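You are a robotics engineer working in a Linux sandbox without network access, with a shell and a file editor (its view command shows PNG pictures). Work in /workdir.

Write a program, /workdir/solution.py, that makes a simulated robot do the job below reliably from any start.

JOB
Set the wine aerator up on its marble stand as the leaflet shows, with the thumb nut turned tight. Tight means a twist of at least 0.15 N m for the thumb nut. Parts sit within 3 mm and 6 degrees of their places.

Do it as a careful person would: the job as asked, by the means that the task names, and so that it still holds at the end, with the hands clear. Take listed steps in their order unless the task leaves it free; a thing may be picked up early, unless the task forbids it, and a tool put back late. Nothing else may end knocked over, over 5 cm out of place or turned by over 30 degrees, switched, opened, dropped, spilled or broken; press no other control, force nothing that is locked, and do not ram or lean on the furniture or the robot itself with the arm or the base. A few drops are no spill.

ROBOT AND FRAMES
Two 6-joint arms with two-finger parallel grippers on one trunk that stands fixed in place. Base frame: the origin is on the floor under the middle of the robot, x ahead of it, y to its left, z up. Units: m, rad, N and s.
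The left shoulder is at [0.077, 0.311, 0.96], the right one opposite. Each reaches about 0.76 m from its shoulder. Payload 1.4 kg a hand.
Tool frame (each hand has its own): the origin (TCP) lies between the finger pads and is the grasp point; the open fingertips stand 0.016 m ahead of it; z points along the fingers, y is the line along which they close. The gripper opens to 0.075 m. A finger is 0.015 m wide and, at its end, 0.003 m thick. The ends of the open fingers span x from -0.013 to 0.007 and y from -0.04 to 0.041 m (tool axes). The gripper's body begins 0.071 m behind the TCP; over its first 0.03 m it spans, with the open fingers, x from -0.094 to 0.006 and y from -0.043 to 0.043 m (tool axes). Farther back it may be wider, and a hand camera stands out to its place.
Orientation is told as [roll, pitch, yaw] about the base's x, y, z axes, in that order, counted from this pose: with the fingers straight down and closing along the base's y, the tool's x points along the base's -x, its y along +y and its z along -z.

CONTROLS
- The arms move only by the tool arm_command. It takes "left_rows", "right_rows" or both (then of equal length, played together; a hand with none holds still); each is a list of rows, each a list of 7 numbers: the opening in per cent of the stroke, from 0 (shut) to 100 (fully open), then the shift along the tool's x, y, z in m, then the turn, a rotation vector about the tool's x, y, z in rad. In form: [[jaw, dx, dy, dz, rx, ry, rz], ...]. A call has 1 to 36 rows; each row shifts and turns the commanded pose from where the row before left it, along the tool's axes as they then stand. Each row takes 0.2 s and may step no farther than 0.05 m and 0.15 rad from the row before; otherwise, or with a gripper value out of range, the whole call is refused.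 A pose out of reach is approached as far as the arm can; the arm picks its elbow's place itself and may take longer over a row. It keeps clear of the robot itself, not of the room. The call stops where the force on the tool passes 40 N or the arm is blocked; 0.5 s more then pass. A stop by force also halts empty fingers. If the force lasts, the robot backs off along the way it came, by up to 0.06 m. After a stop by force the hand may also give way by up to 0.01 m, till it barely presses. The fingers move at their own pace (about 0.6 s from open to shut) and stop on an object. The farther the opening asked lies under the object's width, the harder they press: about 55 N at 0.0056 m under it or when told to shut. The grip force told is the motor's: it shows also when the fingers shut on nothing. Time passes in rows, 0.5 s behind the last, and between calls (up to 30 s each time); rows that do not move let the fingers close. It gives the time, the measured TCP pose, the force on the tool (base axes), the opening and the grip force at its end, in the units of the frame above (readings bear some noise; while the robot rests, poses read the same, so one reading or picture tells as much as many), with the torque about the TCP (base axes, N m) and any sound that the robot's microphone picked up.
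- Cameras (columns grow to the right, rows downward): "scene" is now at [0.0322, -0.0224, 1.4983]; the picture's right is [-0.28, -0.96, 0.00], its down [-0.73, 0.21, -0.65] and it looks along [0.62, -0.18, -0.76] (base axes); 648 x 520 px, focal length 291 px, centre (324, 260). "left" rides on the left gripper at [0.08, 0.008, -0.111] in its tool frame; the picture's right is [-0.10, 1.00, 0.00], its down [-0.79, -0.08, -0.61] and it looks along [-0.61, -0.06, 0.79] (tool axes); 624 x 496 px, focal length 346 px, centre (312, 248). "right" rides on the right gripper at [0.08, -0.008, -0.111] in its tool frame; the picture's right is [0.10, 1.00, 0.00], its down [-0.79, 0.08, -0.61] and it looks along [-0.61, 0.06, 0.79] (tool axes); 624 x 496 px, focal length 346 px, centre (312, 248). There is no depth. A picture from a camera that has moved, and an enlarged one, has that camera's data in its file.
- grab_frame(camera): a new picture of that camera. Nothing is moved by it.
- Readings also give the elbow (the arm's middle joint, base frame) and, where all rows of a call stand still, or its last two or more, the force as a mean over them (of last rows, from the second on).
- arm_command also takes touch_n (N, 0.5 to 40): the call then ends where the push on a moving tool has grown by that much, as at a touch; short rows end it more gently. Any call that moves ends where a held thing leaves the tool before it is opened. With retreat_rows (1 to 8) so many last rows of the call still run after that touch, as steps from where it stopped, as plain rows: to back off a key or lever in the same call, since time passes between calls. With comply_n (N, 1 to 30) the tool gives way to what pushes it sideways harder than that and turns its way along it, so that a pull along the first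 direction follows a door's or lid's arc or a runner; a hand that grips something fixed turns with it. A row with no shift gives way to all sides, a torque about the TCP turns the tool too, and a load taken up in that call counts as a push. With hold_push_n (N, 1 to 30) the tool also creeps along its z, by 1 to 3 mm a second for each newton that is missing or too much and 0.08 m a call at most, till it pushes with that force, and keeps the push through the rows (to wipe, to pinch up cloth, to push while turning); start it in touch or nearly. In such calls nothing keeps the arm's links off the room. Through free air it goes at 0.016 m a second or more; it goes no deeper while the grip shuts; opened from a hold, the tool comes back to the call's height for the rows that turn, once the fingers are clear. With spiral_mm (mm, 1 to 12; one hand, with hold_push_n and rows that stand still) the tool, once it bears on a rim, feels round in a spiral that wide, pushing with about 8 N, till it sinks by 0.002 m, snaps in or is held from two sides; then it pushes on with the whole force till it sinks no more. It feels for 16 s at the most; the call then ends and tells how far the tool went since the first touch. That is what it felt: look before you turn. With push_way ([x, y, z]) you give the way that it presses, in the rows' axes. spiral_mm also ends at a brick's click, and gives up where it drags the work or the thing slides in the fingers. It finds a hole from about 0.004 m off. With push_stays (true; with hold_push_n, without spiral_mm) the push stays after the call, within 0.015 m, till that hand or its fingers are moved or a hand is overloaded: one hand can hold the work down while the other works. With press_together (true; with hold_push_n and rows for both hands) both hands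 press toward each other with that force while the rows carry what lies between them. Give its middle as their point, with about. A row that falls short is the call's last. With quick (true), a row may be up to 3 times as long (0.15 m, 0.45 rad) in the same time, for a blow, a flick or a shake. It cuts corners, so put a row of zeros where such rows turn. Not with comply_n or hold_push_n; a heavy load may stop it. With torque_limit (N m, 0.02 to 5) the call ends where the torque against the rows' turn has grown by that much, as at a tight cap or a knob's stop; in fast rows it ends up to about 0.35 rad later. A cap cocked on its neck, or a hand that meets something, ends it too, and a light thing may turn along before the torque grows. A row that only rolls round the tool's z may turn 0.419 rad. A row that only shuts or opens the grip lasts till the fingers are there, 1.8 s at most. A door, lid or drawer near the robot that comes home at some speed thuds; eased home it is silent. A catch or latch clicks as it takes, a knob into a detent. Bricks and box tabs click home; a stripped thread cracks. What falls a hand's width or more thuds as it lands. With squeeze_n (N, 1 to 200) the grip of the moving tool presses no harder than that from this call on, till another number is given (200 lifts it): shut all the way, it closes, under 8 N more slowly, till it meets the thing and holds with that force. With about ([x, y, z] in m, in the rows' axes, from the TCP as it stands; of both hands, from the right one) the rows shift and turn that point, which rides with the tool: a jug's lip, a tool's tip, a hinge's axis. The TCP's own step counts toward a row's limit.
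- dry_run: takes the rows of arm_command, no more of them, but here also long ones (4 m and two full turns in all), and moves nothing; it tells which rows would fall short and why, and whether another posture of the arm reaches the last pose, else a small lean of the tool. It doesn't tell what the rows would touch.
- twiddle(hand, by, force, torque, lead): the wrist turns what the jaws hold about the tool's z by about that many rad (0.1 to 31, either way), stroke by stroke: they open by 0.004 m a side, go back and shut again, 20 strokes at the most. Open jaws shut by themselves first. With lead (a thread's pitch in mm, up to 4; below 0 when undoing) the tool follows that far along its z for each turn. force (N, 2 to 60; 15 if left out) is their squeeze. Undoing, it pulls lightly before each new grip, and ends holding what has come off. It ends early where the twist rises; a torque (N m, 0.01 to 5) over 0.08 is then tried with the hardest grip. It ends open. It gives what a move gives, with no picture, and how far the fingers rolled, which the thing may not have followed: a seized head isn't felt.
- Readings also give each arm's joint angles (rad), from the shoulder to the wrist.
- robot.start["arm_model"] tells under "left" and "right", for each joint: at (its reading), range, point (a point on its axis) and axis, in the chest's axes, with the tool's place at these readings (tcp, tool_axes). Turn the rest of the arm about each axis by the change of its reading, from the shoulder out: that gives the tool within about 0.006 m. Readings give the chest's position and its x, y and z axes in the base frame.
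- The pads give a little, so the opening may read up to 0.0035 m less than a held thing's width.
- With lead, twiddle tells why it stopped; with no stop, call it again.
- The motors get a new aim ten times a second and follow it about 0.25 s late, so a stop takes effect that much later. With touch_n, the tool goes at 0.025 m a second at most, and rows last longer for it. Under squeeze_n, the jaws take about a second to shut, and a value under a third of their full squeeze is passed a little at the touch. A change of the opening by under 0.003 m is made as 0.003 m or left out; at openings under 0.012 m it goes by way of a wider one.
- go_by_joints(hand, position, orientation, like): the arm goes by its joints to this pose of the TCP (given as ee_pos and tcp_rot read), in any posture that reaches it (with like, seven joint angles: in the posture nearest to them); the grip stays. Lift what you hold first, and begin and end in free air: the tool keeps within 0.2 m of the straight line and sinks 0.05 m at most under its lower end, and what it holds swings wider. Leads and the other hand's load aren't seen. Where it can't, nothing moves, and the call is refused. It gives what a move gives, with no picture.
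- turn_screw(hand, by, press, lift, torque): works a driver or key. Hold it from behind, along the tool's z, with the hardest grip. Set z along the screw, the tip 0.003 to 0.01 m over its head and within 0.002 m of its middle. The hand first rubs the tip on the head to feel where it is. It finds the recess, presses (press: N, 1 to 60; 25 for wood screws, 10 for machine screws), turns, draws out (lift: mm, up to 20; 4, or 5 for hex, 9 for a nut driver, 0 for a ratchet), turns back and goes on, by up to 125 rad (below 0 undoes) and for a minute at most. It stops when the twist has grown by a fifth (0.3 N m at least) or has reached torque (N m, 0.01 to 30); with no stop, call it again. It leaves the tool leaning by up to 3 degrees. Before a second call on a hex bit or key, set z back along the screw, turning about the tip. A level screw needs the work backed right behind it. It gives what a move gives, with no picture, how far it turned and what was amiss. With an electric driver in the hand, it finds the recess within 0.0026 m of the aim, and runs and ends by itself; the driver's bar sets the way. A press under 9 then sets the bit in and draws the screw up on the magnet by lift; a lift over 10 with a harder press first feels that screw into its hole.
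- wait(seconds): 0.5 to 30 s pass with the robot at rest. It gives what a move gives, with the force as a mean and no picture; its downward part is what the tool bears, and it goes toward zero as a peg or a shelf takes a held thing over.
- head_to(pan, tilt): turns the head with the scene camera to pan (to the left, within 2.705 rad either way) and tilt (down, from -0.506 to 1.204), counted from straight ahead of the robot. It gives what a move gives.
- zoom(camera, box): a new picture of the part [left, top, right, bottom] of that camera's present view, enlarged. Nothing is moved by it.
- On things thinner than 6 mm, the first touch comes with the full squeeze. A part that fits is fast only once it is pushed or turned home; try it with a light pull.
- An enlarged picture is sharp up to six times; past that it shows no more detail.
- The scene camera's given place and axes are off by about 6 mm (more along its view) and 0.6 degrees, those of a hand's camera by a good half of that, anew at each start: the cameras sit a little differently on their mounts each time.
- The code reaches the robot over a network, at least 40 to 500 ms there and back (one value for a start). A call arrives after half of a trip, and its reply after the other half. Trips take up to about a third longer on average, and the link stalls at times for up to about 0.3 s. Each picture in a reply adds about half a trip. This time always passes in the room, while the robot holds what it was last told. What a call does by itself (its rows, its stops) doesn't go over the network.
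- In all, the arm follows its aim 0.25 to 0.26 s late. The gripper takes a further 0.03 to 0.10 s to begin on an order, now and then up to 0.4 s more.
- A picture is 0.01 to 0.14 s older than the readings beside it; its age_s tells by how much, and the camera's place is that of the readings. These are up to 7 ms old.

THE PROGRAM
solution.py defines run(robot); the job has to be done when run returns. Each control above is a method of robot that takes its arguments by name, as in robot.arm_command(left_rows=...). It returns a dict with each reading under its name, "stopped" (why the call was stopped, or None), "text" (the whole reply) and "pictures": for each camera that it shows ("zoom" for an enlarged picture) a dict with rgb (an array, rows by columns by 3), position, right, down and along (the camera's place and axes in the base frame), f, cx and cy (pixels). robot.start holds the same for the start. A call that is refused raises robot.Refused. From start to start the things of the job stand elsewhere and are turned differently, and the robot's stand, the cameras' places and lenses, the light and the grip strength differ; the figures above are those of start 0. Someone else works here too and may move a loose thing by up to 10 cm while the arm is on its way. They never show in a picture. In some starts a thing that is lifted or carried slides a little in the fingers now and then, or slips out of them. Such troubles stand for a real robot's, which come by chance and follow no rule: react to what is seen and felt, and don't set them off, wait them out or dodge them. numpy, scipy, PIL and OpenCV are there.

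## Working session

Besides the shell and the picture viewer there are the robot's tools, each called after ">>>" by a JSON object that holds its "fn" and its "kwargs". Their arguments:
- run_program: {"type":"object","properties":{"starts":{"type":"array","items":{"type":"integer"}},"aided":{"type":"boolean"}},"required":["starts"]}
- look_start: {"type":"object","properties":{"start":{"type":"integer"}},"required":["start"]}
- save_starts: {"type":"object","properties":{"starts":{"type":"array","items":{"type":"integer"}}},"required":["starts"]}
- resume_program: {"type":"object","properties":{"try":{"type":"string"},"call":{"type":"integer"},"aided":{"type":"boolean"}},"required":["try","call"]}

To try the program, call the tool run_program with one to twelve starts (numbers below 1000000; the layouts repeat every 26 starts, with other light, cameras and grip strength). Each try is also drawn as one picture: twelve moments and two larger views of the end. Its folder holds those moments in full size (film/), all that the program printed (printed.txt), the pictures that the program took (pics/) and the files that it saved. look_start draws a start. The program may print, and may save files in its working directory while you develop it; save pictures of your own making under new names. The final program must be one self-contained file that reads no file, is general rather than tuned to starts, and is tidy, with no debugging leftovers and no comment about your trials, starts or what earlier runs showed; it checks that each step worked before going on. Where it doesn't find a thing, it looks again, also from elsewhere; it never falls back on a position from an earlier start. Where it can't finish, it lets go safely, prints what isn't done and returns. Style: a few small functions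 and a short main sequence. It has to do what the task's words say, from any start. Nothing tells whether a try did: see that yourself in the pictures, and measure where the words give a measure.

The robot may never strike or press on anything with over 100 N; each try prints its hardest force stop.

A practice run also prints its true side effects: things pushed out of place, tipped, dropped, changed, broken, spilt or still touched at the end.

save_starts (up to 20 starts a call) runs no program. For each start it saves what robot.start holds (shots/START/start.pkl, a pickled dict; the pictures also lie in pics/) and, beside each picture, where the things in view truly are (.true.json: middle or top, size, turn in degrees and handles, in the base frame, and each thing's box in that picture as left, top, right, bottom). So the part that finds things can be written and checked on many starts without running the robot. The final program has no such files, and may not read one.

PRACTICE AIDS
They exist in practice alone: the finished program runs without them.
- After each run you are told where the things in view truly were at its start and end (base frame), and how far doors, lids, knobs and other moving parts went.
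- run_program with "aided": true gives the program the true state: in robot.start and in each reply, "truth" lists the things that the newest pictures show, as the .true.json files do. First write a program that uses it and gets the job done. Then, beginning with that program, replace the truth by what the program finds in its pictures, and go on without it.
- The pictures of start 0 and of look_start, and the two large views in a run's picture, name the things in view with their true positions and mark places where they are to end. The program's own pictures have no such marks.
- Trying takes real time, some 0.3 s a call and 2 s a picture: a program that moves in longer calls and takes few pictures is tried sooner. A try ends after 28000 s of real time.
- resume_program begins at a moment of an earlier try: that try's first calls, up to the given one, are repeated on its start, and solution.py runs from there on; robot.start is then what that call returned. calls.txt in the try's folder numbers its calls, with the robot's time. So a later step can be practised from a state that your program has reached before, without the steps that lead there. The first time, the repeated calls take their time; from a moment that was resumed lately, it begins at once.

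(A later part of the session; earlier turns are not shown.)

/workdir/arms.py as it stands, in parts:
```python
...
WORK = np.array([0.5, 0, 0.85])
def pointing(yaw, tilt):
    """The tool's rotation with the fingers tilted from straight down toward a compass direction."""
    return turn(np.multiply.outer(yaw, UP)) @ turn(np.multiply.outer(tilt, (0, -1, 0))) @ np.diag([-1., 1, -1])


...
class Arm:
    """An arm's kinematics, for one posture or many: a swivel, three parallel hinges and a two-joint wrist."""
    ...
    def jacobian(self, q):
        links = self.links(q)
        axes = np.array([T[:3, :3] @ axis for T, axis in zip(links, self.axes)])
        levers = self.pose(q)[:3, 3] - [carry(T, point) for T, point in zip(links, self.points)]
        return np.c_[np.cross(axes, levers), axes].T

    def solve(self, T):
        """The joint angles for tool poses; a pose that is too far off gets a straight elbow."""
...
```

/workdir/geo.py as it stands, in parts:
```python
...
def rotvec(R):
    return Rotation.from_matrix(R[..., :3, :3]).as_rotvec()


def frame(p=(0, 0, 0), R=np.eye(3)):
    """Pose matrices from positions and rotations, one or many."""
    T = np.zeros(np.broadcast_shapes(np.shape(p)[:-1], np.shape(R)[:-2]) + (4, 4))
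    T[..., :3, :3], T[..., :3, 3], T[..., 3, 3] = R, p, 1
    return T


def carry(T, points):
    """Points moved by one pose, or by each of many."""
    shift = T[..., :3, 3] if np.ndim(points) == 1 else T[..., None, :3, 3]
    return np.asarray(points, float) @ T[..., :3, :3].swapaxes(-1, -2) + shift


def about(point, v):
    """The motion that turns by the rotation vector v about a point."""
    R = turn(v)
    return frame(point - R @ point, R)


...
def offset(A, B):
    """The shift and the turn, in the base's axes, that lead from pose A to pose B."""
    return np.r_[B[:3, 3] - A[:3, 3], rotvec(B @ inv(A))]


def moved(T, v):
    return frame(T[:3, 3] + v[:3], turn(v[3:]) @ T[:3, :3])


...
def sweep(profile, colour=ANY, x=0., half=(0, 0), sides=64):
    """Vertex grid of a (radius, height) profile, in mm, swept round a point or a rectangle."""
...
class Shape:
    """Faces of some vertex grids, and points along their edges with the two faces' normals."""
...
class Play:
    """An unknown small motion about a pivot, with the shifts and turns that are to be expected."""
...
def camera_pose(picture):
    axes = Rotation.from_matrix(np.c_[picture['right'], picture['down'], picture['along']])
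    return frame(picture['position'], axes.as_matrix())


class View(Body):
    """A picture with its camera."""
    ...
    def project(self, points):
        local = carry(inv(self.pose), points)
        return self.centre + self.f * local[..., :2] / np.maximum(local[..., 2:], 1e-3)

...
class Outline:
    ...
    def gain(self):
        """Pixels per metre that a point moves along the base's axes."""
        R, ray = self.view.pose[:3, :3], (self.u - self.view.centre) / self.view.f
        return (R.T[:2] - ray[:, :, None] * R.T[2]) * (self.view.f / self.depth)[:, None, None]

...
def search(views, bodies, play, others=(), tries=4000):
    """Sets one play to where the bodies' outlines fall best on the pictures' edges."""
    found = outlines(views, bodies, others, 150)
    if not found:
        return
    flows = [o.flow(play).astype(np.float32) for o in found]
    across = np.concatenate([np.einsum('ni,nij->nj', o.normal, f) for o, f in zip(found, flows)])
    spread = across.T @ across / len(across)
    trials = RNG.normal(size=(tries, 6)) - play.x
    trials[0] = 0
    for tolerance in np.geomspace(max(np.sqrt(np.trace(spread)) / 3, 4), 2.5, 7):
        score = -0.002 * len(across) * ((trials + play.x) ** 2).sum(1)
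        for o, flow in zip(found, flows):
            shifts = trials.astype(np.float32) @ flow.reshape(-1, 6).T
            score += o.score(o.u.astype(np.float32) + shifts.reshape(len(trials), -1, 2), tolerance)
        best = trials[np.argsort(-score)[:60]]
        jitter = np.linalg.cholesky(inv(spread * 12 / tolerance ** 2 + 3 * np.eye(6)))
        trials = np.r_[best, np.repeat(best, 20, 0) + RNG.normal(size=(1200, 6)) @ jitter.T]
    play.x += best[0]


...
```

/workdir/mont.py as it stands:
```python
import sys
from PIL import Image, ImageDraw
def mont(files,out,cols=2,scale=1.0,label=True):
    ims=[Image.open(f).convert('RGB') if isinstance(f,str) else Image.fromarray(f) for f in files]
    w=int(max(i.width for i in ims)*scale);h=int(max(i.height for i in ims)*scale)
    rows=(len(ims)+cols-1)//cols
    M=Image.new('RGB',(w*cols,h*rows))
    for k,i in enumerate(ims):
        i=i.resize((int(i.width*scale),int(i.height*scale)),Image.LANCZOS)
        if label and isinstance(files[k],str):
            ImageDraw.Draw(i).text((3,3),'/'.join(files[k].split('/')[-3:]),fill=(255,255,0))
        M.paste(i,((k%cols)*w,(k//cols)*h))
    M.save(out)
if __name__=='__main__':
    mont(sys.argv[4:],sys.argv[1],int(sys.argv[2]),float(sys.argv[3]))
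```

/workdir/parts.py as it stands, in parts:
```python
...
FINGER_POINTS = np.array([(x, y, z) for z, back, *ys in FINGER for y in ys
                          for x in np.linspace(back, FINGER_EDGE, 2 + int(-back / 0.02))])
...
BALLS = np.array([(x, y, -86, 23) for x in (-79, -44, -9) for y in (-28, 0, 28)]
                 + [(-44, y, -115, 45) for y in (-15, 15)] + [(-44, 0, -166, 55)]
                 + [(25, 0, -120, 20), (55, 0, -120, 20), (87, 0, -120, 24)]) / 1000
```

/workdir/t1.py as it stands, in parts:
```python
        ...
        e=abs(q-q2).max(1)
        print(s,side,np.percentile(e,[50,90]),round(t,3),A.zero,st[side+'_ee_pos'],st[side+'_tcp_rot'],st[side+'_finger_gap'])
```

```bash
cd /workdir; cat >> arms.py <<'E'


class Mishap(Exception):
    """A step did not go as planned."""


class Thing:
    """A shape at a pose, which may ride on another thing or on a hand."""

    def __init__(self, name, shape, margin=0., parent=None, local=None):
        self.name, self.shape, self.margin, self.parent, self.local = name, shape, margin, parent, local

    @property
    def pose(self):
        return self.local if self.parent is None else self.parent.pose @ self.local

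    def put(self, pose, parent=None):
        self.parent, self.local = parent, pose if parent is None else inv(parent.pose) @ pose

    def distance(self, points):
        return self.shape.distance(carry(inv(self.pose), points)) - self.margin


class Hand:
    """An arm and its gripper, moved in true poses: a Kalman filter learns how these differ from the readings."""

    # The expected errors of the six joints and of the arm's place and attitude, and how they drift with travel.
    ERRORS = np.repeat([0.035, 0.008, 0.012], [6, 3, 3])
    DRIFT = np.repeat([0.004, 0.0005, 0.001], [6, 3, 3])

    def __init__(self, robot, side):
        self.robot, self.side, self.arm = robot, side, Arm(robot.start, side)
        self.errors, self.doubt = np.zeros(12), np.diag(self.ERRORS ** 2)
        self.jaw, self.load, self.calibrated = 100., None, False
        self.note(robot.start)
        self.lens = robot.start['pictures'][side]
        self.told_mount = self.mount = inv(self.reading) @ camera_pose(self.lens)
        self.looked_from = self.q

    def note(self, reply):
        rotation = Rotation.from_euler('xyz', reply[self.side + '_tcp_rot']).as_matrix() @ pointing(0, 0)
        self.reading, self.gap = frame(reply[self.side + '_ee_pos'], rotation), reply[self.side + '_finger_gap']

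    @property
    def footing(self):
        return frame(self.errors[6:9]) @ about(WORK, self.errors[9:])

    @property
    def q(self):
        return self.arm.solve(self.reading) + self.errors[:6]

    @property
    def pose(self):
        return self.footing @ self.arm.pose(self.q)

    def joints(self, poses):
        return self.arm.solve(inv(self.footing) @ poses)

    def sway(self):
        """The play that the tool's true pose has now."""
        travel, self.looked_from = min(norm(self.q - self.looked_from), 2), self.q
        self.doubt = self.doubt + np.diag(self.DRIFT ** 2) * (travel + 0.02)
        play = Play(self.pose[:3, 3], 0, 0)
        H = np.c_[self.arm.jacobian(self.q), np.eye(6)]
        H[:3, 9:] = np.cross(np.eye(3), play.pivot - WORK).T
        play.scale = np.linalg.cholesky(H @ self.doubt @ H.T)
        self.gain = self.doubt @ H.T @ inv(play.scale).T
        return play

    def learn(self, play):
        self.errors = self.errors + self.gain @ play.x
        self.doubt = self.doubt - self.gain @ (np.eye(6) - play.doubt) @ self.gain.T

    def balls(self, q, gap, loaded=False):
        """Middles and radii of balls that enclose the arm, in each of many postures."""
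        links = [self.footing @ T for T in self.arm.links(q)]
        elbow, carpus = (carry(links[k], self.arm.points[k]) for k in (2, 3))
        forearm = elbow[..., None, :] + np.linspace(0, 1, 5)[:, None] * (carpus - elbow)[..., None, :]
        finger = FINGER_POINTS + [0, gap / 2, 0]
        load = carry(self.load.local, self.load.shape.hull) if loaded and self.load else np.zeros((0, 3))
        points = np.r_[finger, finger * [1, -1, 1], load]
        middles = np.concatenate([forearm, carry(links[-1] @ self.arm.tool, np.r_[BALLS[:, :3], points])], -2)
        return middles, np.r_[[0.055] * 5, BALLS[:, 3], np.zeros(len(points))]

    def clearances(self, q, gap, obstacles, loaded=False):
        """How far the arm keeps from each obstacle (first axis) in each posture."""
        middles, radii = self.balls(q, gap, loaded)
        return np.array([(thing.distance(middles) - radii).min(-1) for thing in obstacles])

    def distance(self, points):
        middles, radii = self.balls(self.q, self.gap)
        count = 5 + len(BALLS)
        middles, radii = np.r_[middles[:count], [self.pose[:3, 3]]], np.r_[radii[:count], self.gap / 2 + 0.01]
        squares = (points ** 2).sum(-1, keepdims=True) - 2 * points @ middles.T + (middles ** 2).sum(-1)
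        return (np.sqrt(squares.clip(0)) - radii).min(-1)

    def command(self, moves, **options):
        """Plays rows of shifts and turns; returns why they were stopped, if so."""
        for k in range(0, len(moves), 36):
            rows = [[self.jaw, *map(float, move)] for move in moves[k:k + 36]]
            reply = self.robot.arm_command(**{self.side + '_rows': rows}, **options)
            self.note(reply)
            if reply['stopped']:
                return reply['stopped']

    def follow(self, postures, step, **options):
        """Goes through the postures in rows of about the step's length."""
        q = np.r_[[self.q], postures] - self.errors[:6]
        T = self.arm.pose(q)
        moves = inv(T[:-1]) @ T[1:]
        effort = np.r_[0, np.maximum(norm(moves[:, :3, 3], axis=1), norm(rotvec(moves), axis=1) / 4).cumsum()]
        marks = np.linspace(0, effort[-1], 2 + int(effort[-1] / step))
        T = self.arm.pose(np.transpose([np.interp(marks, effort, joint) for joint in q.T]))
        moves = inv(T[:-1]) @ T[1:]
        return self.command(np.c_[moves[:, :3, 3], rotvec(moves)], **options)

    def slide(self, goal, step=0.012, within=0.0007):
        """Goes in a straight line, and makes up for what the soft joints leave undone."""
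        for attempt in range(3):
            left = offset(self.pose, goal)
            if norm(left[:3]) < within and norm(left[3:]) < 10 * within:
                break
            postures = self.joints(np.array([moved(self.pose, left * t) for t in np.linspace(.1, 1, 10)]))
            if self.arm.slack(postures[-1]) < -0.03:
                raise Mishap('a pose is out of reach')
            if why := self.follow(postures, step):
                raise Mishap(why)

    def travel(self, goal, obstacles):
        """Goes to a pose along a curve in joint space that is bent away from the obstacles."""
        start, end, t = self.q, self.joints(goal), np.linspace(0, 1, 30)[:, None]
        bends, spread = np.zeros((1, 2, 1, 6)), 0.6
        for attempt in range(8):
            q = start + t * (end - start) + 3 * t * (1 - t) * ((1 - t) * bends[:, 0] + t * bends[:, 1])
            gaps, slack = self.clearances(q, self.gap, obstacles, True).min(0), self.arm.slack(q)
            wanted = np.minimum(0.03, np.minimum(gaps[0, 0] + .1 * t, gaps[0, -1] + .1 * (1 - t))[:, 0])
            cost = ((wanted - gaps).clip(0).sum(1) * 50 + (min(.05, *slack[0, [0, -1]]) - slack).clip(0).sum(1) * 20
                    + norm(np.diff(q, axis=1), axis=2).sum(1) / 5)
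            best = np.argsort(cost)[:5]
            if (gaps[best[0]] >= wanted - 0.003).all() and (attempt == 0 or attempt > 2):
                break
            bends = np.r_[bends[best[:1]], bends[RNG.choice(best, 60)] + RNG.normal(size=(60, 2, 1, 6)) * spread]
            spread *= 0.7
        if (gaps[best[0]] < wanted / 3).any() and gaps[best[0]].min() < min(gaps[0, [0, -1]]):
            raise Mishap('there is no free way')
        if why := self.follow(q[best[0]], 0.03):
            raise Mishap(why)

    def grip(self, gap, **options):
        self.jaw = float(np.clip(gap / 0.075, 0, 1) * 100)
        self.command(np.zeros((1, 6)), **options)

    @property
    def rest(self):
        """A pose beside the trunk, out of the head's view of the work."""
        foot = self.arm.points[0]
        return frame(foot + [0.14, np.sign(foot[1]) * 0.12, 0.1], pointing(np.sign(foot[1]) * 0.4, 0))
E
cat > harness.py <<'E'
"""dev only: logging robot wrapper"""
import sys,pickle,time,os,numpy as np
np.set_printoptions(precision=4,suppress=True,linewidth=170)
class Rec:
    def __init__(s,robot):
        s.r=robot; s.start=robot.start; s.Refused=robot.Refused; s.n=0; s.last=dict(robot.start); s.truth={}; s.t0=time.time()
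        s._add('start',{},robot.start)
    def _add(s,n,k,r):
        e={a:b for a,b in r.items() if a!='pictures'}
        e['pictures']={a:{x:y for x,y in p.items() if x!='rgb'} for a,p in r.get('pictures',{}).items()}
        e['call']=n;e['args']=k;e['n']=s.n;e['tag']=''
        s.last.update({a:b for a,b in r.items() if a!='pictures'})
        for t in r.get('truth') or []: s.truth[t['name']]=t
        e['state']={a:b for a,b in s.last.items() if a not in('text','arm_model','pictures','truth')}
        with open('log.pkl','ab') as f: pickle.dump(e,f)
    def __getattr__(s,n):
        if n.startswith('__'): raise AttributeError(n)
        def f(**k):
            r=getattr(s.r,n)(**k); s.n+=1; s._add(n,k,r)
            if r.get('stopped'): print('  STOPPED call',s.n,r['stopped'])
            return r
        return f
    def __reduce__(s): return (type(None),())
E
cat > solution.py <<'E'
import sys; sys.path.insert(0,'/workdir')
from arms import *
from harness import *
def run(robot):
    robot=Rec(robot)
    hands=[Hand(robot,s) for s in('left','right')]
    zone=Thing('zone',Shape(sweep([(0,0),(0,1050)],x=680,half=(300,800),sides=4)),local=np.eye(4))
    for h,o in (hands,hands[::-1]):
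        t=time.time();h.travel(h.rest,[zone,o]);print(h.side,time.time()-t,offset(h.pose,h.rest),h.q)
    robot.head_to(pan=0.,tilt=0.95)
    p=robot.grab_frame(camera='scene')['pictures']['scene']
    v=View(p);u=v.project(np.array([0.45,0,0.8]));print(u,p['f'])
    w,h=108,520/6
    x0,y0=324-2*w,int(u[1])-1.5*h
    for j in range(3):
        for i in range(4):
            robot.zoom(camera='scene',box=[x0+i*w,y0+j*h,x0+(i+1)*w,y0+(j+1)*h])
    print('real',time.time()-robot.t0,time.strftime('%X'))
E
```

```text
(no output)
```

>>> {"fn": "run_program", "kwargs": {"starts": [0,1,2,3,4,5,6,7,8,9,10,11], "aided": true}}

```text
start 0: the program ran to its end; ended at 12 s after 16 calls; force stops 0; side effects: none; picture: runs/008_start0/film.png
truly, at the start (base frame, m): marble aerator stand middle [0.508, -0.005, 0.88], turned -90.0 degrees; drip cup middle [0.413, 0.125, 0.778], turned -90.0 degrees; ring arm middle [0.518, 0.17, 0.779], turned -90.0 degrees; wine aerator middle [0.417, -0.202, 0.819], turned 158.0 degrees; sediment sieve middle [0.519, -0.187, 0.781], turned 6.0 degrees; thumb nut middle [0.372, -0.006, 0.778], turned 147.0 degrees
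truly, at the end (base frame, m): marble aerator stand middle [0.508, -0.005, 0.88], turned -90.0 degrees; drip cup middle [0.413, 0.125, 0.778], turned -90.0 degrees; ring arm middle [0.518, 0.17, 0.779], turned -90.0 degrees; wine aerator middle [0.417, -0.202, 0.819], turned 158.0 degrees; sediment sieve middle [0.519, -0.187, 0.781], turned 6.0 degrees; thumb nut middle [0.372, -0.006, 0.778], turned 147.0 degrees
left 2.4096508026123047 [-0.0002 -0.0013  0.0009 -0.0011 -0.0026  0.006 ] [-0.6509 -0.1578  1.8188  1.482   1.5733 -0.2567]
right 2.0890440940856934 [-0.0009  0.0009  0.0006  0.0034  0.0029 -0.009 ] [-0.648  -0.1617  1.8199  1.4791  1.5718 -0.2572]
[323.7673 281.7377] 291.0
real 24.08729386329651 21:33:19

start 1: the program ran to its end; ended at 12 s after 16 calls; force stops 0; side effects: none; picture: runs/008_start1/film.png
truly, at the start (base frame, m): marble aerator stand middle [0.458, 0.045, 0.88], turned -90.0 degrees; drip cup middle [0.363, 0.175, 0.778], turned -90.0 degrees; ring arm middle [0.468, 0.22, 0.779], turned -90.0 degrees; wine aerator middle [0.423, -0.083, 0.819], turned -113.0 degrees; sediment sieve middle [0.364, -0.206, 0.78], turned 53.0 degrees; thumb nut middle [0.307, 0.108, 0.772], turned 19.0 degrees; black work board middle [0.418, 0.05, 0.796], turned -90.0 degrees; aerator leaflet middle [0.628, 0.04, 0.893], turned -90.0 degrees; tumbler middle [0.63, -0.46, 0.806], turned -90.0 degrees; dip dish middle [0.62, -0.31, 0.78], turned -90.0 degrees
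truly, at the end (base frame, m): marble aerator stand middle [0.458, 0.045, 0.88], turned -90.0 degrees; drip cup middle [0.363, 0.175, 0.778], turned -90.0 degrees; ring arm middle [0.468, 0.22, 0.779], turned -90.0 degrees; wine aerator middle [0.423, -0.083, 0.819], turned -113.0 degrees; sediment sieve middle [0.364, -0.206, 0.78], turned 53.0 degrees; thumb nut middle [0.307, 0.108, 0.772], turned 19.0 degrees
left 4.236124277114868 [-0.0012  0.0005 -0.0008  0.0025  0.0043  0.007 ] [-0.6469 -0.1607  1.8134  1.4869  1.5662 -0.2538]
right 1.4288623332977295 [-0.0007  0.0006 -0.0002  0.0039  0.0016 -0.004 ] [-0.6477 -0.1615  1.8168  1.4827  1.5729 -0.2517]
[323.3178 279.0123] 251.2
real 24.900800704956055 21:32:42

start 2: the program ran to its end; ended at 15 s after 16 calls; force stops 0; side effects: none; picture: runs/008_start2/film.png
truly, at the start (base frame, m): marble aerator stand middle [0.469, -0.033, 0.88], turned -45.0 degrees; drip cup middle [0.362, 0.088, 0.778], turned 89.0 degrees; ring arm middle [0.336, 0.193, 0.779], turned 46.0 degrees; wine aerator middle [0.378, -0.085, 0.819], turned 66.0 degrees; sediment sieve middle [0.609, -0.225, 0.781], turned -87.0 degrees; thumb nut middle [0.257, 0.052, 0.778], turned -45.0 degrees; black work board middle [0.437, -0.058, 0.796], turned -45.0 degrees; record brush middle [0.382, 0.311, 0.771], turned -53.0 degrees; aerator leaflet middle [0.592, 0.083, 0.893], turned -45.0 degrees; coaster middle [0.283, 0.41, 0.763], turned -35.0 degrees
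truly, at the end (base frame, m): marble aerator stand middle [0.469, -0.033, 0.88], turned -45.0 degrees; drip cup middle [0.362, 0.088, 0.778], turned 89.0 degrees; ring arm middle [0.336, 0.193, 0.779], turned 46.0 degrees; wine aerator middle [0.378, -0.085, 0.819], turned 66.0 degrees; sediment sieve middle [0.609, -0.225, 0.781], turned -87.0 degrees; thumb nut middle [0.257, 0.052, 0.778], turned -45.0 degrees; coaster middle [0.198, 0.495, 0.763], turned -45.0 degrees; coaster middle [0.283, 0.41, 0.763], turned -35.0 degrees; bottle stopper middle [0.456, 0.506, 1.073], turned -35.0 degrees; whisky bottle middle [0.456, 0.506, 0.943], turned -35.0 degrees; record brush middle [0.382, 0.311, 0.771], turned -53.0 degrees; bottle stopper middle [0.544, 0.424, 1.009], turned -57.0 degrees; pickup head middle [0.451, 0.677, 0.915], turned to -4.1 degrees (shut -9.0, open 2.0); whisky bottle middle [0.544, 0.424, 0.911], turned -57.0 degrees; cue lever middle [0.488, 0.673, 0.898], turned to 50.0 degrees (shut 0.0, open 50.0); record player middle [0.346, 0.74, 0.858], turned -45.0 degrees
truly, parts that move: pickup head turns from -9 (shut) to 2 (open) degrees: -4.1 at the start, -4.1 to -4.1 on the way, -4.1 at the end; tonearm turns from 0 (shut) to 38 (open) degrees: -0 at the start, -0 to -0 on the way, -0 at the end; cue lever turns from 0 (shut) to 50 (open) degrees: 50 at the start, 50 to 50 on the way, 50 at the end
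left 6.59550666809082 [ 0.0002  0.0005 -0.0012 -0.01    0.0055 -0.005 ] [-0.6453 -0.1714  1.8197  1.4829  1.5755 -0.2407]
right 5.439273834228516 [ 0.0004  0.0028 -0.0019  0.0046 -0.0019 -0.002 ] [-0.657  -0.1569  1.8063  1.4909  1.5756 -0.2584]
[323.796  283.8862] 322.1
real 31.608819723129272 21:32:54

start 3: the program ran to its end; ended at 18 s after 16 calls; force stops 0; side effects: none; picture: runs/008_start3/film.png
truly, at the start (base frame, m): marble aerator stand middle [0.505, -0.073, 0.88], turned -90.0 degrees; drip cup middle [0.409, 0.016, 0.778], turned -96.0 degrees; ring arm middle [0.491, 0.11, 0.779], turned 96.0 degrees; wine aerator middle [0.498, -0.226, 0.819], turned 175.0 degrees; sediment sieve middle [0.387, -0.108, 0.781], turned -95.0 degrees; thumb nut middle [0.415, 0.137, 0.778], turned -90.0 degrees; black work board middle [0.465, -0.068, 0.796], turned -90.0 degrees
truly, at the end (base frame, m): marble aerator stand middle [0.505, -0.073, 0.88], turned -90.0 degrees; drip cup middle [0.409, 0.016, 0.778], turned -96.0 degrees; ring arm middle [0.491, 0.11, 0.779], turned 96.0 degrees; wine aerator middle [0.498, -0.226, 0.819], turned 175.0 degrees; sediment sieve middle [0.387, -0.108, 0.781], turned -95.0 degrees; thumb nut middle [0.415, 0.137, 0.778], turned -90.0 degrees
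left 4.818334579467773 [-0.0012 -0.0007  0.0012 -0.0054 -0.0001  0.009 ] [-0.6441 -0.1605  1.8216  1.4774  1.5751 -0.253 ]
right 5.054472923278809 [ 0.0003  0.0003 -0.0004 -0.0037  0.0016  0.007 ] [-0.6556 -0.1607  1.8156  1.4878  1.5669 -0.2487]
[323.6767 282.1584] 303.5
real 29.117697715759277 21:33:25

start 4: the program ran to its end; ended at 11 s after 16 calls; force stops 0; side effects: none; picture: runs/008_start4/film.png
truly, at the start (base frame, m): marble aerator stand middle [0.54, -0.033, 0.88], turned -45.0 degrees; drip cup middle [0.383, 0.019, 0.778], turned 165.0 degrees; ring arm middle [0.423, 0.098, 0.779], turned -45.0 degrees; wine aerator middle [0.581, -0.266, 0.819], turned 30.0 degrees; sediment sieve middle [0.483, -0.167, 0.781], turned -60.0 degrees; thumb nut middle [0.404, -0.08, 0.778], turned -110.0 degrees; record brush middle [0.452, 0.311, 0.771], turned -53.0 degrees; black work board middle [0.508, -0.058, 0.796], turned -45.0 degrees; coaster middle [0.353, 0.41, 0.763], turned -35.0 degrees; aerator leaflet middle [0.663, 0.083, 0.893], turned -45.0 degrees
truly, at the end (base frame, m): marble aerator stand middle [0.54, -0.033, 0.88], turned -45.0 degrees; drip cup middle [0.383, 0.019, 0.778], turned 165.0 degrees; ring arm middle [0.423, 0.098, 0.779], turned -45.0 degrees; wine aerator middle [0.581, -0.266, 0.819], turned 30.0 degrees; sediment sieve middle [0.483, -0.167, 0.781], turned -60.0 degrees; thumb nut middle [0.404, -0.08, 0.778], turned -110.0 degrees; coaster middle [0.269, 0.495, 0.763], turned -45.0 degrees; coaster middle [0.353, 0.41, 0.763], turned -35.0 degrees; power and volume knob middle [0.466, 0.588, 0.892], turned to -0.0 degrees (shut 0.0, open 240.0); bottle stopper middle [0.527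, 0.506, 1.073], turned -35.0 degrees; speed knob middle [0.442, 0.621, 0.892], turned to 60.0 degrees (shut 0.0, open 60.0); whisky bottle middle [0.527, 0.506, 0.943], turned -35.0 degrees; record brush middle [0.452, 0.311, 0.771], turned -53.0 degrees; bottle stopper middle [0.615, 0.425, 1.009], turned -57.0 degrees; pickup head middle [0.521, 0.677, 0.915], turned to -4.1 degrees (shut -9.0, open 2.0); whisky bottle middle [0.615, 0.425, 0.911], turned -57.0 degrees
truly, parts that move: pickup head turns from -9 (shut) to 2 (open) degrees: -4.1 at the start, -4.1 to -4.1 on the way, -4.1 at the end; power and volume knob turns from 0 (shut) to 240 (open) degrees: -0 at the start, -0 to -0 on the way, -0 at the end; speed knob turns from 0 (shut) to 60 (open) degrees: 60 at the start, 60 to 60 on the way, 60 at the end
left 5.026202440261841 [-0.0013 -0.0001 -0.0015  0.0031  0.0056  0.002 ] [-0.6498 -0.1592  1.8091  1.4891  1.5649 -0.2523]
right 1.6615347862243652 [-0.0002  0.001  -0.0007  0.0038 -0.0038 -0.009 ] [-0.6476 -0.1585  1.813   1.4878  1.5761 -0.2562]
[323.6437 285.1592] 333.3
real 23.27649211883545 21:32:19

start 5: the program ran to its end; ended at 11 s after 16 calls; force stops 0; side effects: none; picture: runs/008_start5/film.png
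truly, at the start (base frame, m): marble aerator stand middle [0.508, -0.005, 0.88], turned -90.0 degrees; drip cup middle [0.399, 0.074, 0.778], turned -112.0 degrees; ring arm middle [0.518, 0.17, 0.779], turned -90.0 degrees; wine aerator middle [0.395, -0.049, 0.819], turned 67.0 degrees; sediment sieve middle [0.53, -0.181, 0.781], turned -4.0 degrees; thumb nut middle [0.558, 0.261, 0.771], turned -92.0 degrees; black work board middle [0.468, 0.0, 0.796], turned -90.0 degrees; aerator leaflet middle [0.678, -0.01, 0.893], turned -90.0 degrees
truly, at the end (base frame, m): marble aerator stand middle [0.508, -0.005, 0.88], turned -90.0 degrees; drip cup middle [0.399, 0.074, 0.778], turned -112.0 degrees; ring arm middle [0.518, 0.17, 0.779], turned -90.0 degrees; wine aerator middle [0.395, -0.049, 0.819], turned 67.0 degrees; sediment sieve middle [0.53, -0.181, 0.781], turned -4.0 degrees; thumb nut middle [0.558, 0.261, 0.771], turned -92.0 degrees
left 1.5189011096954346 [-0.0012 -0.0012  0.0006 -0.0008  0.0018  0.008 ] [-0.6498 -0.1576  1.8165  1.4807  1.5702 -0.2577]
right 5.788454532623291 [-0.0005  0.0007  0.0001  0.003   0.002   0.001 ] [-0.6499 -0.1618  1.8181  1.4819  1.572  -0.2491]
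[323.2507 281.4958] 294.3
real 21.01566743850708 21:33:20

start 6: the program ran to its end; ended at 14 s after 16 calls; force stops 0; side effects: none; picture: runs/008_start6/film.png
truly, at the start (base frame, m): marble aerator stand middle [0.469, 0.108, 0.88], turned -45.0 degrees; drip cup middle [0.323, 0.063, 0.778], turned 137.0 degrees; ring arm middle [0.352, 0.239, 0.779], turned -45.0 degrees; wine aerator middle [0.433, -0.017, 0.819], turned -174.0 degrees; sediment sieve middle [0.574, -0.103, 0.781], turned 138.0 degrees; thumb nut middle [0.276, 0.18, 0.778], turned 129.0 degrees; black work board middle [0.437, 0.084, 0.796], turned -45.0 degrees; record brush middle [0.382, 0.453, 0.771], turned -53.0 degrees; aerator leaflet middle [0.592, 0.225, 0.893], turned -45.0 degrees; coaster middle [0.283, 0.552, 0.763], turned -35.0 degrees; screw cap middle [0.692, 0.302, 1.127], turned 135.0 degrees
truly, at the end (base frame, m): marble aerator stand middle [0.469, 0.108, 0.88], turned -45.0 degrees; drip cup middle [0.323, 0.063, 0.778], turned 137.0 degrees; ring arm middle [0.352, 0.239, 0.779], turned -45.0 degrees; wine aerator middle [0.433, -0.017, 0.819], turned -174.0 degrees; sediment sieve middle [0.574, -0.103, 0.781], turned 138.0 degrees; thumb nut middle [0.276, 0.18, 0.778], turned 129.0 degrees; coaster middle [0.283, 0.552, 0.763], turned -35.0 degrees; record brush middle [0.382, 0.453, 0.771], turned -53.0 degrees; coaster middle [0.198, 0.636, 0.763], turned -45.0 degrees; bottle stopper middle [0.456, 0.647, 1.073], turned -35.0 degrees; whisky bottle middle [0.456, 0.647, 0.943], turned -35.0 degrees; bottle stopper middle [0.544, 0.566, 1.009], turned -57.0 degrees; whisky bottle middle [0.544, 0.566, 0.911], turned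 -57.0 degrees
left 2.257200241088867 [-0.0008 -0.0002 -0.0004 -0.0038 -0.0038  0.004 ] [-0.6427 -0.1583  1.8139  1.4867  1.5762 -0.2471]
right 4.303893804550171 [-0.0007 -0.0003 -0.0009 -0.0021  0.0052 -0.007 ] [-0.6494 -0.1628  1.8147  1.4869  1.566  -0.2562]
[323.5    277.7979] 245.9
real 25.61513590812683 21:32:17

start 7: the program ran to its end; ended at 10 s after 16 calls; force stops 0; side effects: none; picture: runs/008_start7/film.png
truly, at the start (base frame, m): marble aerator stand middle [0.557, 0.018, 0.88], turned -86.0 degrees; drip cup middle [0.427, 0.004, 0.778], turned -147.0 degrees; ring arm middle [0.568, 0.22, 0.779], turned -90.0 degrees; wine aerator middle [0.422, -0.107, 0.819], turned -115.0 degrees; sediment sieve middle [0.492, -0.207, 0.779], turned 128.0 degrees; thumb nut middle [0.468, 0.255, 0.778], turned -90.0 degrees; black work board middle [0.518, 0.05, 0.796], turned -90.0 degrees
truly, at the end (base frame, m): marble aerator stand middle [0.557, 0.018, 0.88], turned -86.0 degrees; drip cup middle [0.427, 0.004, 0.778], turned -147.0 degrees; ring arm middle [0.568, 0.22, 0.779], turned -90.0 degrees; wine aerator middle [0.422, -0.107, 0.819], turned -115.0 degrees; sediment sieve middle [0.492, -0.207, 0.779], turned 128.0 degrees; thumb nut middle [0.468, 0.255, 0.778], turned -90.0 degrees
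left 4.9130682945251465 [-0.002  -0.0003 -0.0005  0.0007  0.0035 -0.01  ] [-0.6491 -0.1565  1.8114  1.4843  1.5681 -0.2391]
right 1.354090690612793 [-0.001   0.0017 -0.0003  0.0035  0.0007 -0.004 ] [-0.6506 -0.1575  1.8133  1.4833  1.5733 -0.2546]
[323.4169 282.681 ] 313.3
real 19.610912084579468 21:32:15

start 8: the program ran to its end; ended at 13 s after 16 calls; force stops 0; side effects: none; picture: runs/008_start8/film.png
truly, at the start (base frame, m): marble aerator stand middle [0.49, -0.06, 0.88], turned -45.0 degrees; drip cup middle [0.331, -0.036, 0.778], turned -45.0 degrees; ring arm middle [0.373, 0.071, 0.779], turned -45.0 degrees; wine aerator middle [0.471, -0.193, 0.819], turned -83.0 degrees; sediment sieve middle [0.575, -0.308, 0.781], turned 120.0 degrees; thumb nut middle [0.367, -0.089, 0.778], turned 38.0 degrees; black work board middle [0.459, -0.085, 0.796], turned -45.0 degrees; record brush middle [0.417, 0.276, 0.771], turned -53.0 degrees; aerator leaflet middle [0.628, 0.048, 0.893], turned -45.0 degrees; coaster middle [0.318, 0.375, 0.763], turned -35.0 degrees
truly, at the end (base frame, m): marble aerator stand middle [0.49, -0.06, 0.88], turned -45.0 degrees; drip cup middle [0.331, -0.036, 0.778], turned -45.0 degrees; ring arm middle [0.373, 0.071, 0.779], turned -45.0 degrees; wine aerator middle [0.471, -0.193, 0.819], turned -83.0 degrees; sediment sieve middle [0.575, -0.308, 0.781], turned 120.0 degrees; thumb nut middle [0.367, -0.089, 0.778], turned 38.0 degrees; coaster middle [0.233, 0.46, 0.763], turned -45.0 degrees; coaster middle [0.318, 0.375, 0.763], turned -35.0 degrees; power and volume knob middle [0.431, 0.552, 0.892], turned to -0.0 degrees (shut 0.0, open 240.0); bottle stopper middle [0.491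, 0.47, 1.073], turned -35.0 degrees; whisky bottle middle [0.491, 0.47, 0.943], turned -35.0 degrees; record brush middle [0.417, 0.276, 0.771], turned -53.0 degrees; pickup head middle [0.486, 0.642, 0.915], turned to -4.1 degrees (shut -9.0, open 2.0); bottle stopper middle [0.58, 0.389, 1.009], turned -57.0 degrees; record player middle [0.382, 0.704, 0.858], turned -45.0 degrees; whisky bottle middle [0.58, 0.389, 0.911], turned -57.0 degrees
truly, parts that move: power and volume knob turns from 0 (shut) to 240 (open) degrees: -0 at the start, -0 to -0 on the way, -0 at the end; pickup head turns from -9 (shut) to 2 (open) degrees: -4.1 at the start, -4.1 to -4.1 on the way, -4.1 at the end
left 5.861570119857788 [-0.0013 -0.0009 -0.0001 -0.0046  0.0057 -0.004 ] [-0.6502 -0.1617  1.8166  1.4796  1.571  -0.2461]
right 5.427430629730225 [-0.      0.0013 -0.0008  0.0057 -0.0046 -0.002 ] [-0.6486 -0.1585  1.8125  1.4878  1.5781 -0.2506]
[323.5638 285.0052] 331.3
real 26.12063694000244 21:32:22

start 9: the program ran to its end; ended at 9 s after 16 calls; force stops 0; side effects: none; picture: runs/008_start9/film.png
truly, at the start (base frame, m): marble aerator stand middle [0.504, 0.036, 0.88], turned -90.0 degrees; drip cup middle [0.384, 0.077, 0.778], turned -94.0 degrees; ring arm middle [0.515, 0.211, 0.779], turned -90.0 degrees; wine aerator middle [0.502, -0.118, 0.819], turned 110.0 degrees; sediment sieve middle [0.459, -0.219, 0.778], turned 9.0 degrees; thumb nut middle [0.454, 0.214, 0.778], turned 162.0 degrees; black work board middle [0.464, 0.041, 0.796], turned -90.0 degrees; aerator leaflet middle [0.678, -0.01, 0.893], turned -90.0 degrees
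truly, at the end (base frame, m): marble aerator stand middle [0.504, 0.036, 0.88], turned -90.0 degrees; drip cup middle [0.384, 0.077, 0.778], turned -94.0 degrees; ring arm middle [0.515, 0.211, 0.779], turned -90.0 degrees; wine aerator middle [0.502, -0.118, 0.819], turned 110.0 degrees; sediment sieve middle [0.459, -0.219, 0.778], turned 9.0 degrees; thumb nut middle [0.454, 0.214, 0.778], turned 162.0 degrees
left 6.745796203613281 [ 0.0011 -0.0015 -0.0002 -0.0046 -0.002  -0.007 ] [-0.6557 -0.1622  1.8179  1.4848  1.5757 -0.2485]
right 1.9179761409759521 [-0.0018  0.002   0.0022  0.0008  0.0018 -0.007 ] [-0.6508 -0.1551  1.8209  1.4738  1.5703 -0.2581]
[323.5443 279.5985] 265.9
real 22.079108715057373 21:33:14

start 10: the program ran to its end; ended at 18 s after 16 calls; force stops 0; side effects: none; picture: runs/008_start10/film.png
truly, at the start (base frame, m): marble aerator stand middle [0.458, 0.045, 0.88], turned -90.0 degrees; drip cup middle [0.357, 0.131, 0.778], turned 91.0 degrees; ring arm middle [0.468, 0.22, 0.779], turned -90.0 degrees; wine aerator middle [0.465, -0.114, 0.819], turned 160.0 degrees; sediment sieve middle [0.371, -0.199, 0.781], turned 99.0 degrees; thumb nut middle [0.341, 0.032, 0.778], turned -70.0 degrees; black work board middle [0.418, 0.05, 0.796], turned -90.0 degrees; aerator leaflet middle [0.628, 0.04, 0.893], turned -90.0 degrees; tumbler middle [0.63, -0.46, 0.806], turned -90.0 degrees; middle table drawer middle [0.513, 0.05, 0.639], slid to 0.0 (shut 0.0, open 0.33); dip dish middle [0.62, -0.31, 0.78], turned -90.0 degrees; right table drawer middle [0.513, -0.537, 0.639], slid to 0.0 (shut 0.0, open 0.33)
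truly, at the end (base frame, m): marble aerator stand middle [0.458, 0.045, 0.88], turned -90.0 degrees; drip cup middle [0.357, 0.131, 0.778], turned 91.0 degrees; ring arm middle [0.468, 0.22, 0.779], turned -90.0 degrees; wine aerator middle [0.465, -0.114, 0.819], turned 160.0 degrees; sediment sieve middle [0.371, -0.199, 0.781], turned 99.0 degrees; thumb nut middle [0.341, 0.032, 0.778], turned -70.0 degrees
truly, parts that move: middle table drawer slides from 0 (shut) to 330 (open) mm: 0 at the start, 0 to 0 on the way, 0 at the end; right table drawer slides from 0 (shut) to 330 (open) mm: 0 at the start, 0 to 0 on the way, 0 at the end
left 5.457560777664185 [-0.0005 -0.0007 -0.0007 -0.0062  0.0017 -0.007 ] [-0.6491 -0.1624  1.8152  1.4837  1.5748 -0.2421]
right 2.0420093536376953 [-0.0012  0.0005  0.0012  0.0054 -0.0001 -0.007 ] [-0.6437 -0.161   1.8221  1.4773  1.5751 -0.2507]
[323.9785 283.0294] 318.5
real 30.73459029197693 21:32:54

start 11: the program ran to its end; ended at 14 s after 16 calls; force stops 0; side effects: none; picture: runs/008_start11/film.png
truly, at the start (base frame, m): marble aerator stand middle [0.467, 0.035, 0.88], turned -45.0 degrees; drip cup middle [0.534, -0.081, 0.778], turned -122.0 degrees; ring arm middle [0.341, 0.164, 0.779], turned 118.0 degrees; wine aerator middle [0.343, -0.022, 0.819], turned -91.0 degrees; sediment sieve middle [0.491, -0.184, 0.781], turned 75.0 degrees; thumb nut middle [0.255, 0.121, 0.778], turned -45.0 degrees; black work board middle [0.435, 0.01, 0.796], turned -45.0 degrees; aerator leaflet middle [0.592, 0.154, 0.893], turned -45.0 degrees; record brush middle [0.382, 0.382, 0.771], turned -53.0 degrees; screw cap middle [0.692, 0.231, 1.127], turned 135.0 degrees; middle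 table drawer middle [0.504, 0.08, 0.639], slid to 0.0 (shut 0.0, open 0.33); coaster middle [0.283, 0.481, 0.763], turned -35.0 degrees; bottle stopper middle [0.544, 0.495, 1.009], turned -57.0 degrees
truly, at the end (base frame, m): marble aerator stand middle [0.467, 0.035, 0.88], turned -45.0 degrees; drip cup middle [0.534, -0.081, 0.778], turned -122.0 degrees; ring arm middle [0.341, 0.164, 0.779], turned 118.0 degrees; wine aerator middle [0.343, -0.022, 0.819], turned -91.0 degrees; sediment sieve middle [0.491, -0.184, 0.781], turned 75.0 degrees; thumb nut middle [0.255, 0.121, 0.778], turned -45.0 degrees; coaster middle [0.283, 0.481, 0.763], turned -35.0 degrees; coaster middle [0.198, 0.566, 0.763], turned -45.0 degrees; bottle stopper middle [0.456, 0.576, 1.073], turned -35.0 degrees; record brush middle [0.382, 0.382, 0.771], turned -53.0 degrees; whisky bottle middle [0.456, 0.576, 0.943], turned -35.0 degrees; bottle stopper middle [0.544, 0.495, 1.009], turned -57.0 degrees; whisky bottle middle [0.544, 0.495, 0.911], turned -57.0 degrees; pickup head middle [0.451, 0.748, 0.915], turned to -4.1 degrees (shut -9.0, open 2.0); cue lever middle [0.488, 0.744, 0.898], turned to 50.0 degrees (shut 0.0, open 50.0)
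truly, parts that move: middle table drawer slides from 0 (shut) to 330 (open) mm: 0 at the start, 0 to 0 on the way, 0 at the end; pickup head turns from -9 (shut) to 2 (open) degrees: -4.1 at the start, -4.1 to -4.1 on the way, -4.1 at the end; cue lever turns from 0 (shut) to 50 (open) degrees: 50 at the start, 50 to 50 on the way, 50 at the end
left 6.0213422775268555 [ 0.0003 -0.0012 -0.0008 -0.0047  0.0034 -0.001 ] [-0.6533 -0.1641  1.8159  1.4842  1.5725 -0.2527]
right 5.038226127624512 [-0.0004  0.0004 -0.0002 -0.0045  0.0073  0.005 ] [-0.6572 -0.1622  1.817   1.4838  1.5627 -0.2517]
[323.5283 281.2361] 288.1
real 29.369056224822998 21:32:52
```

```bash
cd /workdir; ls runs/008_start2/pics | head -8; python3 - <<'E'
import cv2,glob,numpy as np
from mont import mont
ims=[]
for s in range(12):
    f=sorted(glob.glob(f'runs/008_start{s}/pics/*_scene.png'))[-1]
    ims.append(cv2.imread(f)[140:420,100:550,::-1].copy())
mont(ims,'tmp/m.png',4,0.9)
E
```

```text
000_left.json
000_left.png
000_right.json
000_right.png
000_scene.json
000_scene.png
006_scene.json
006_scene.png
```

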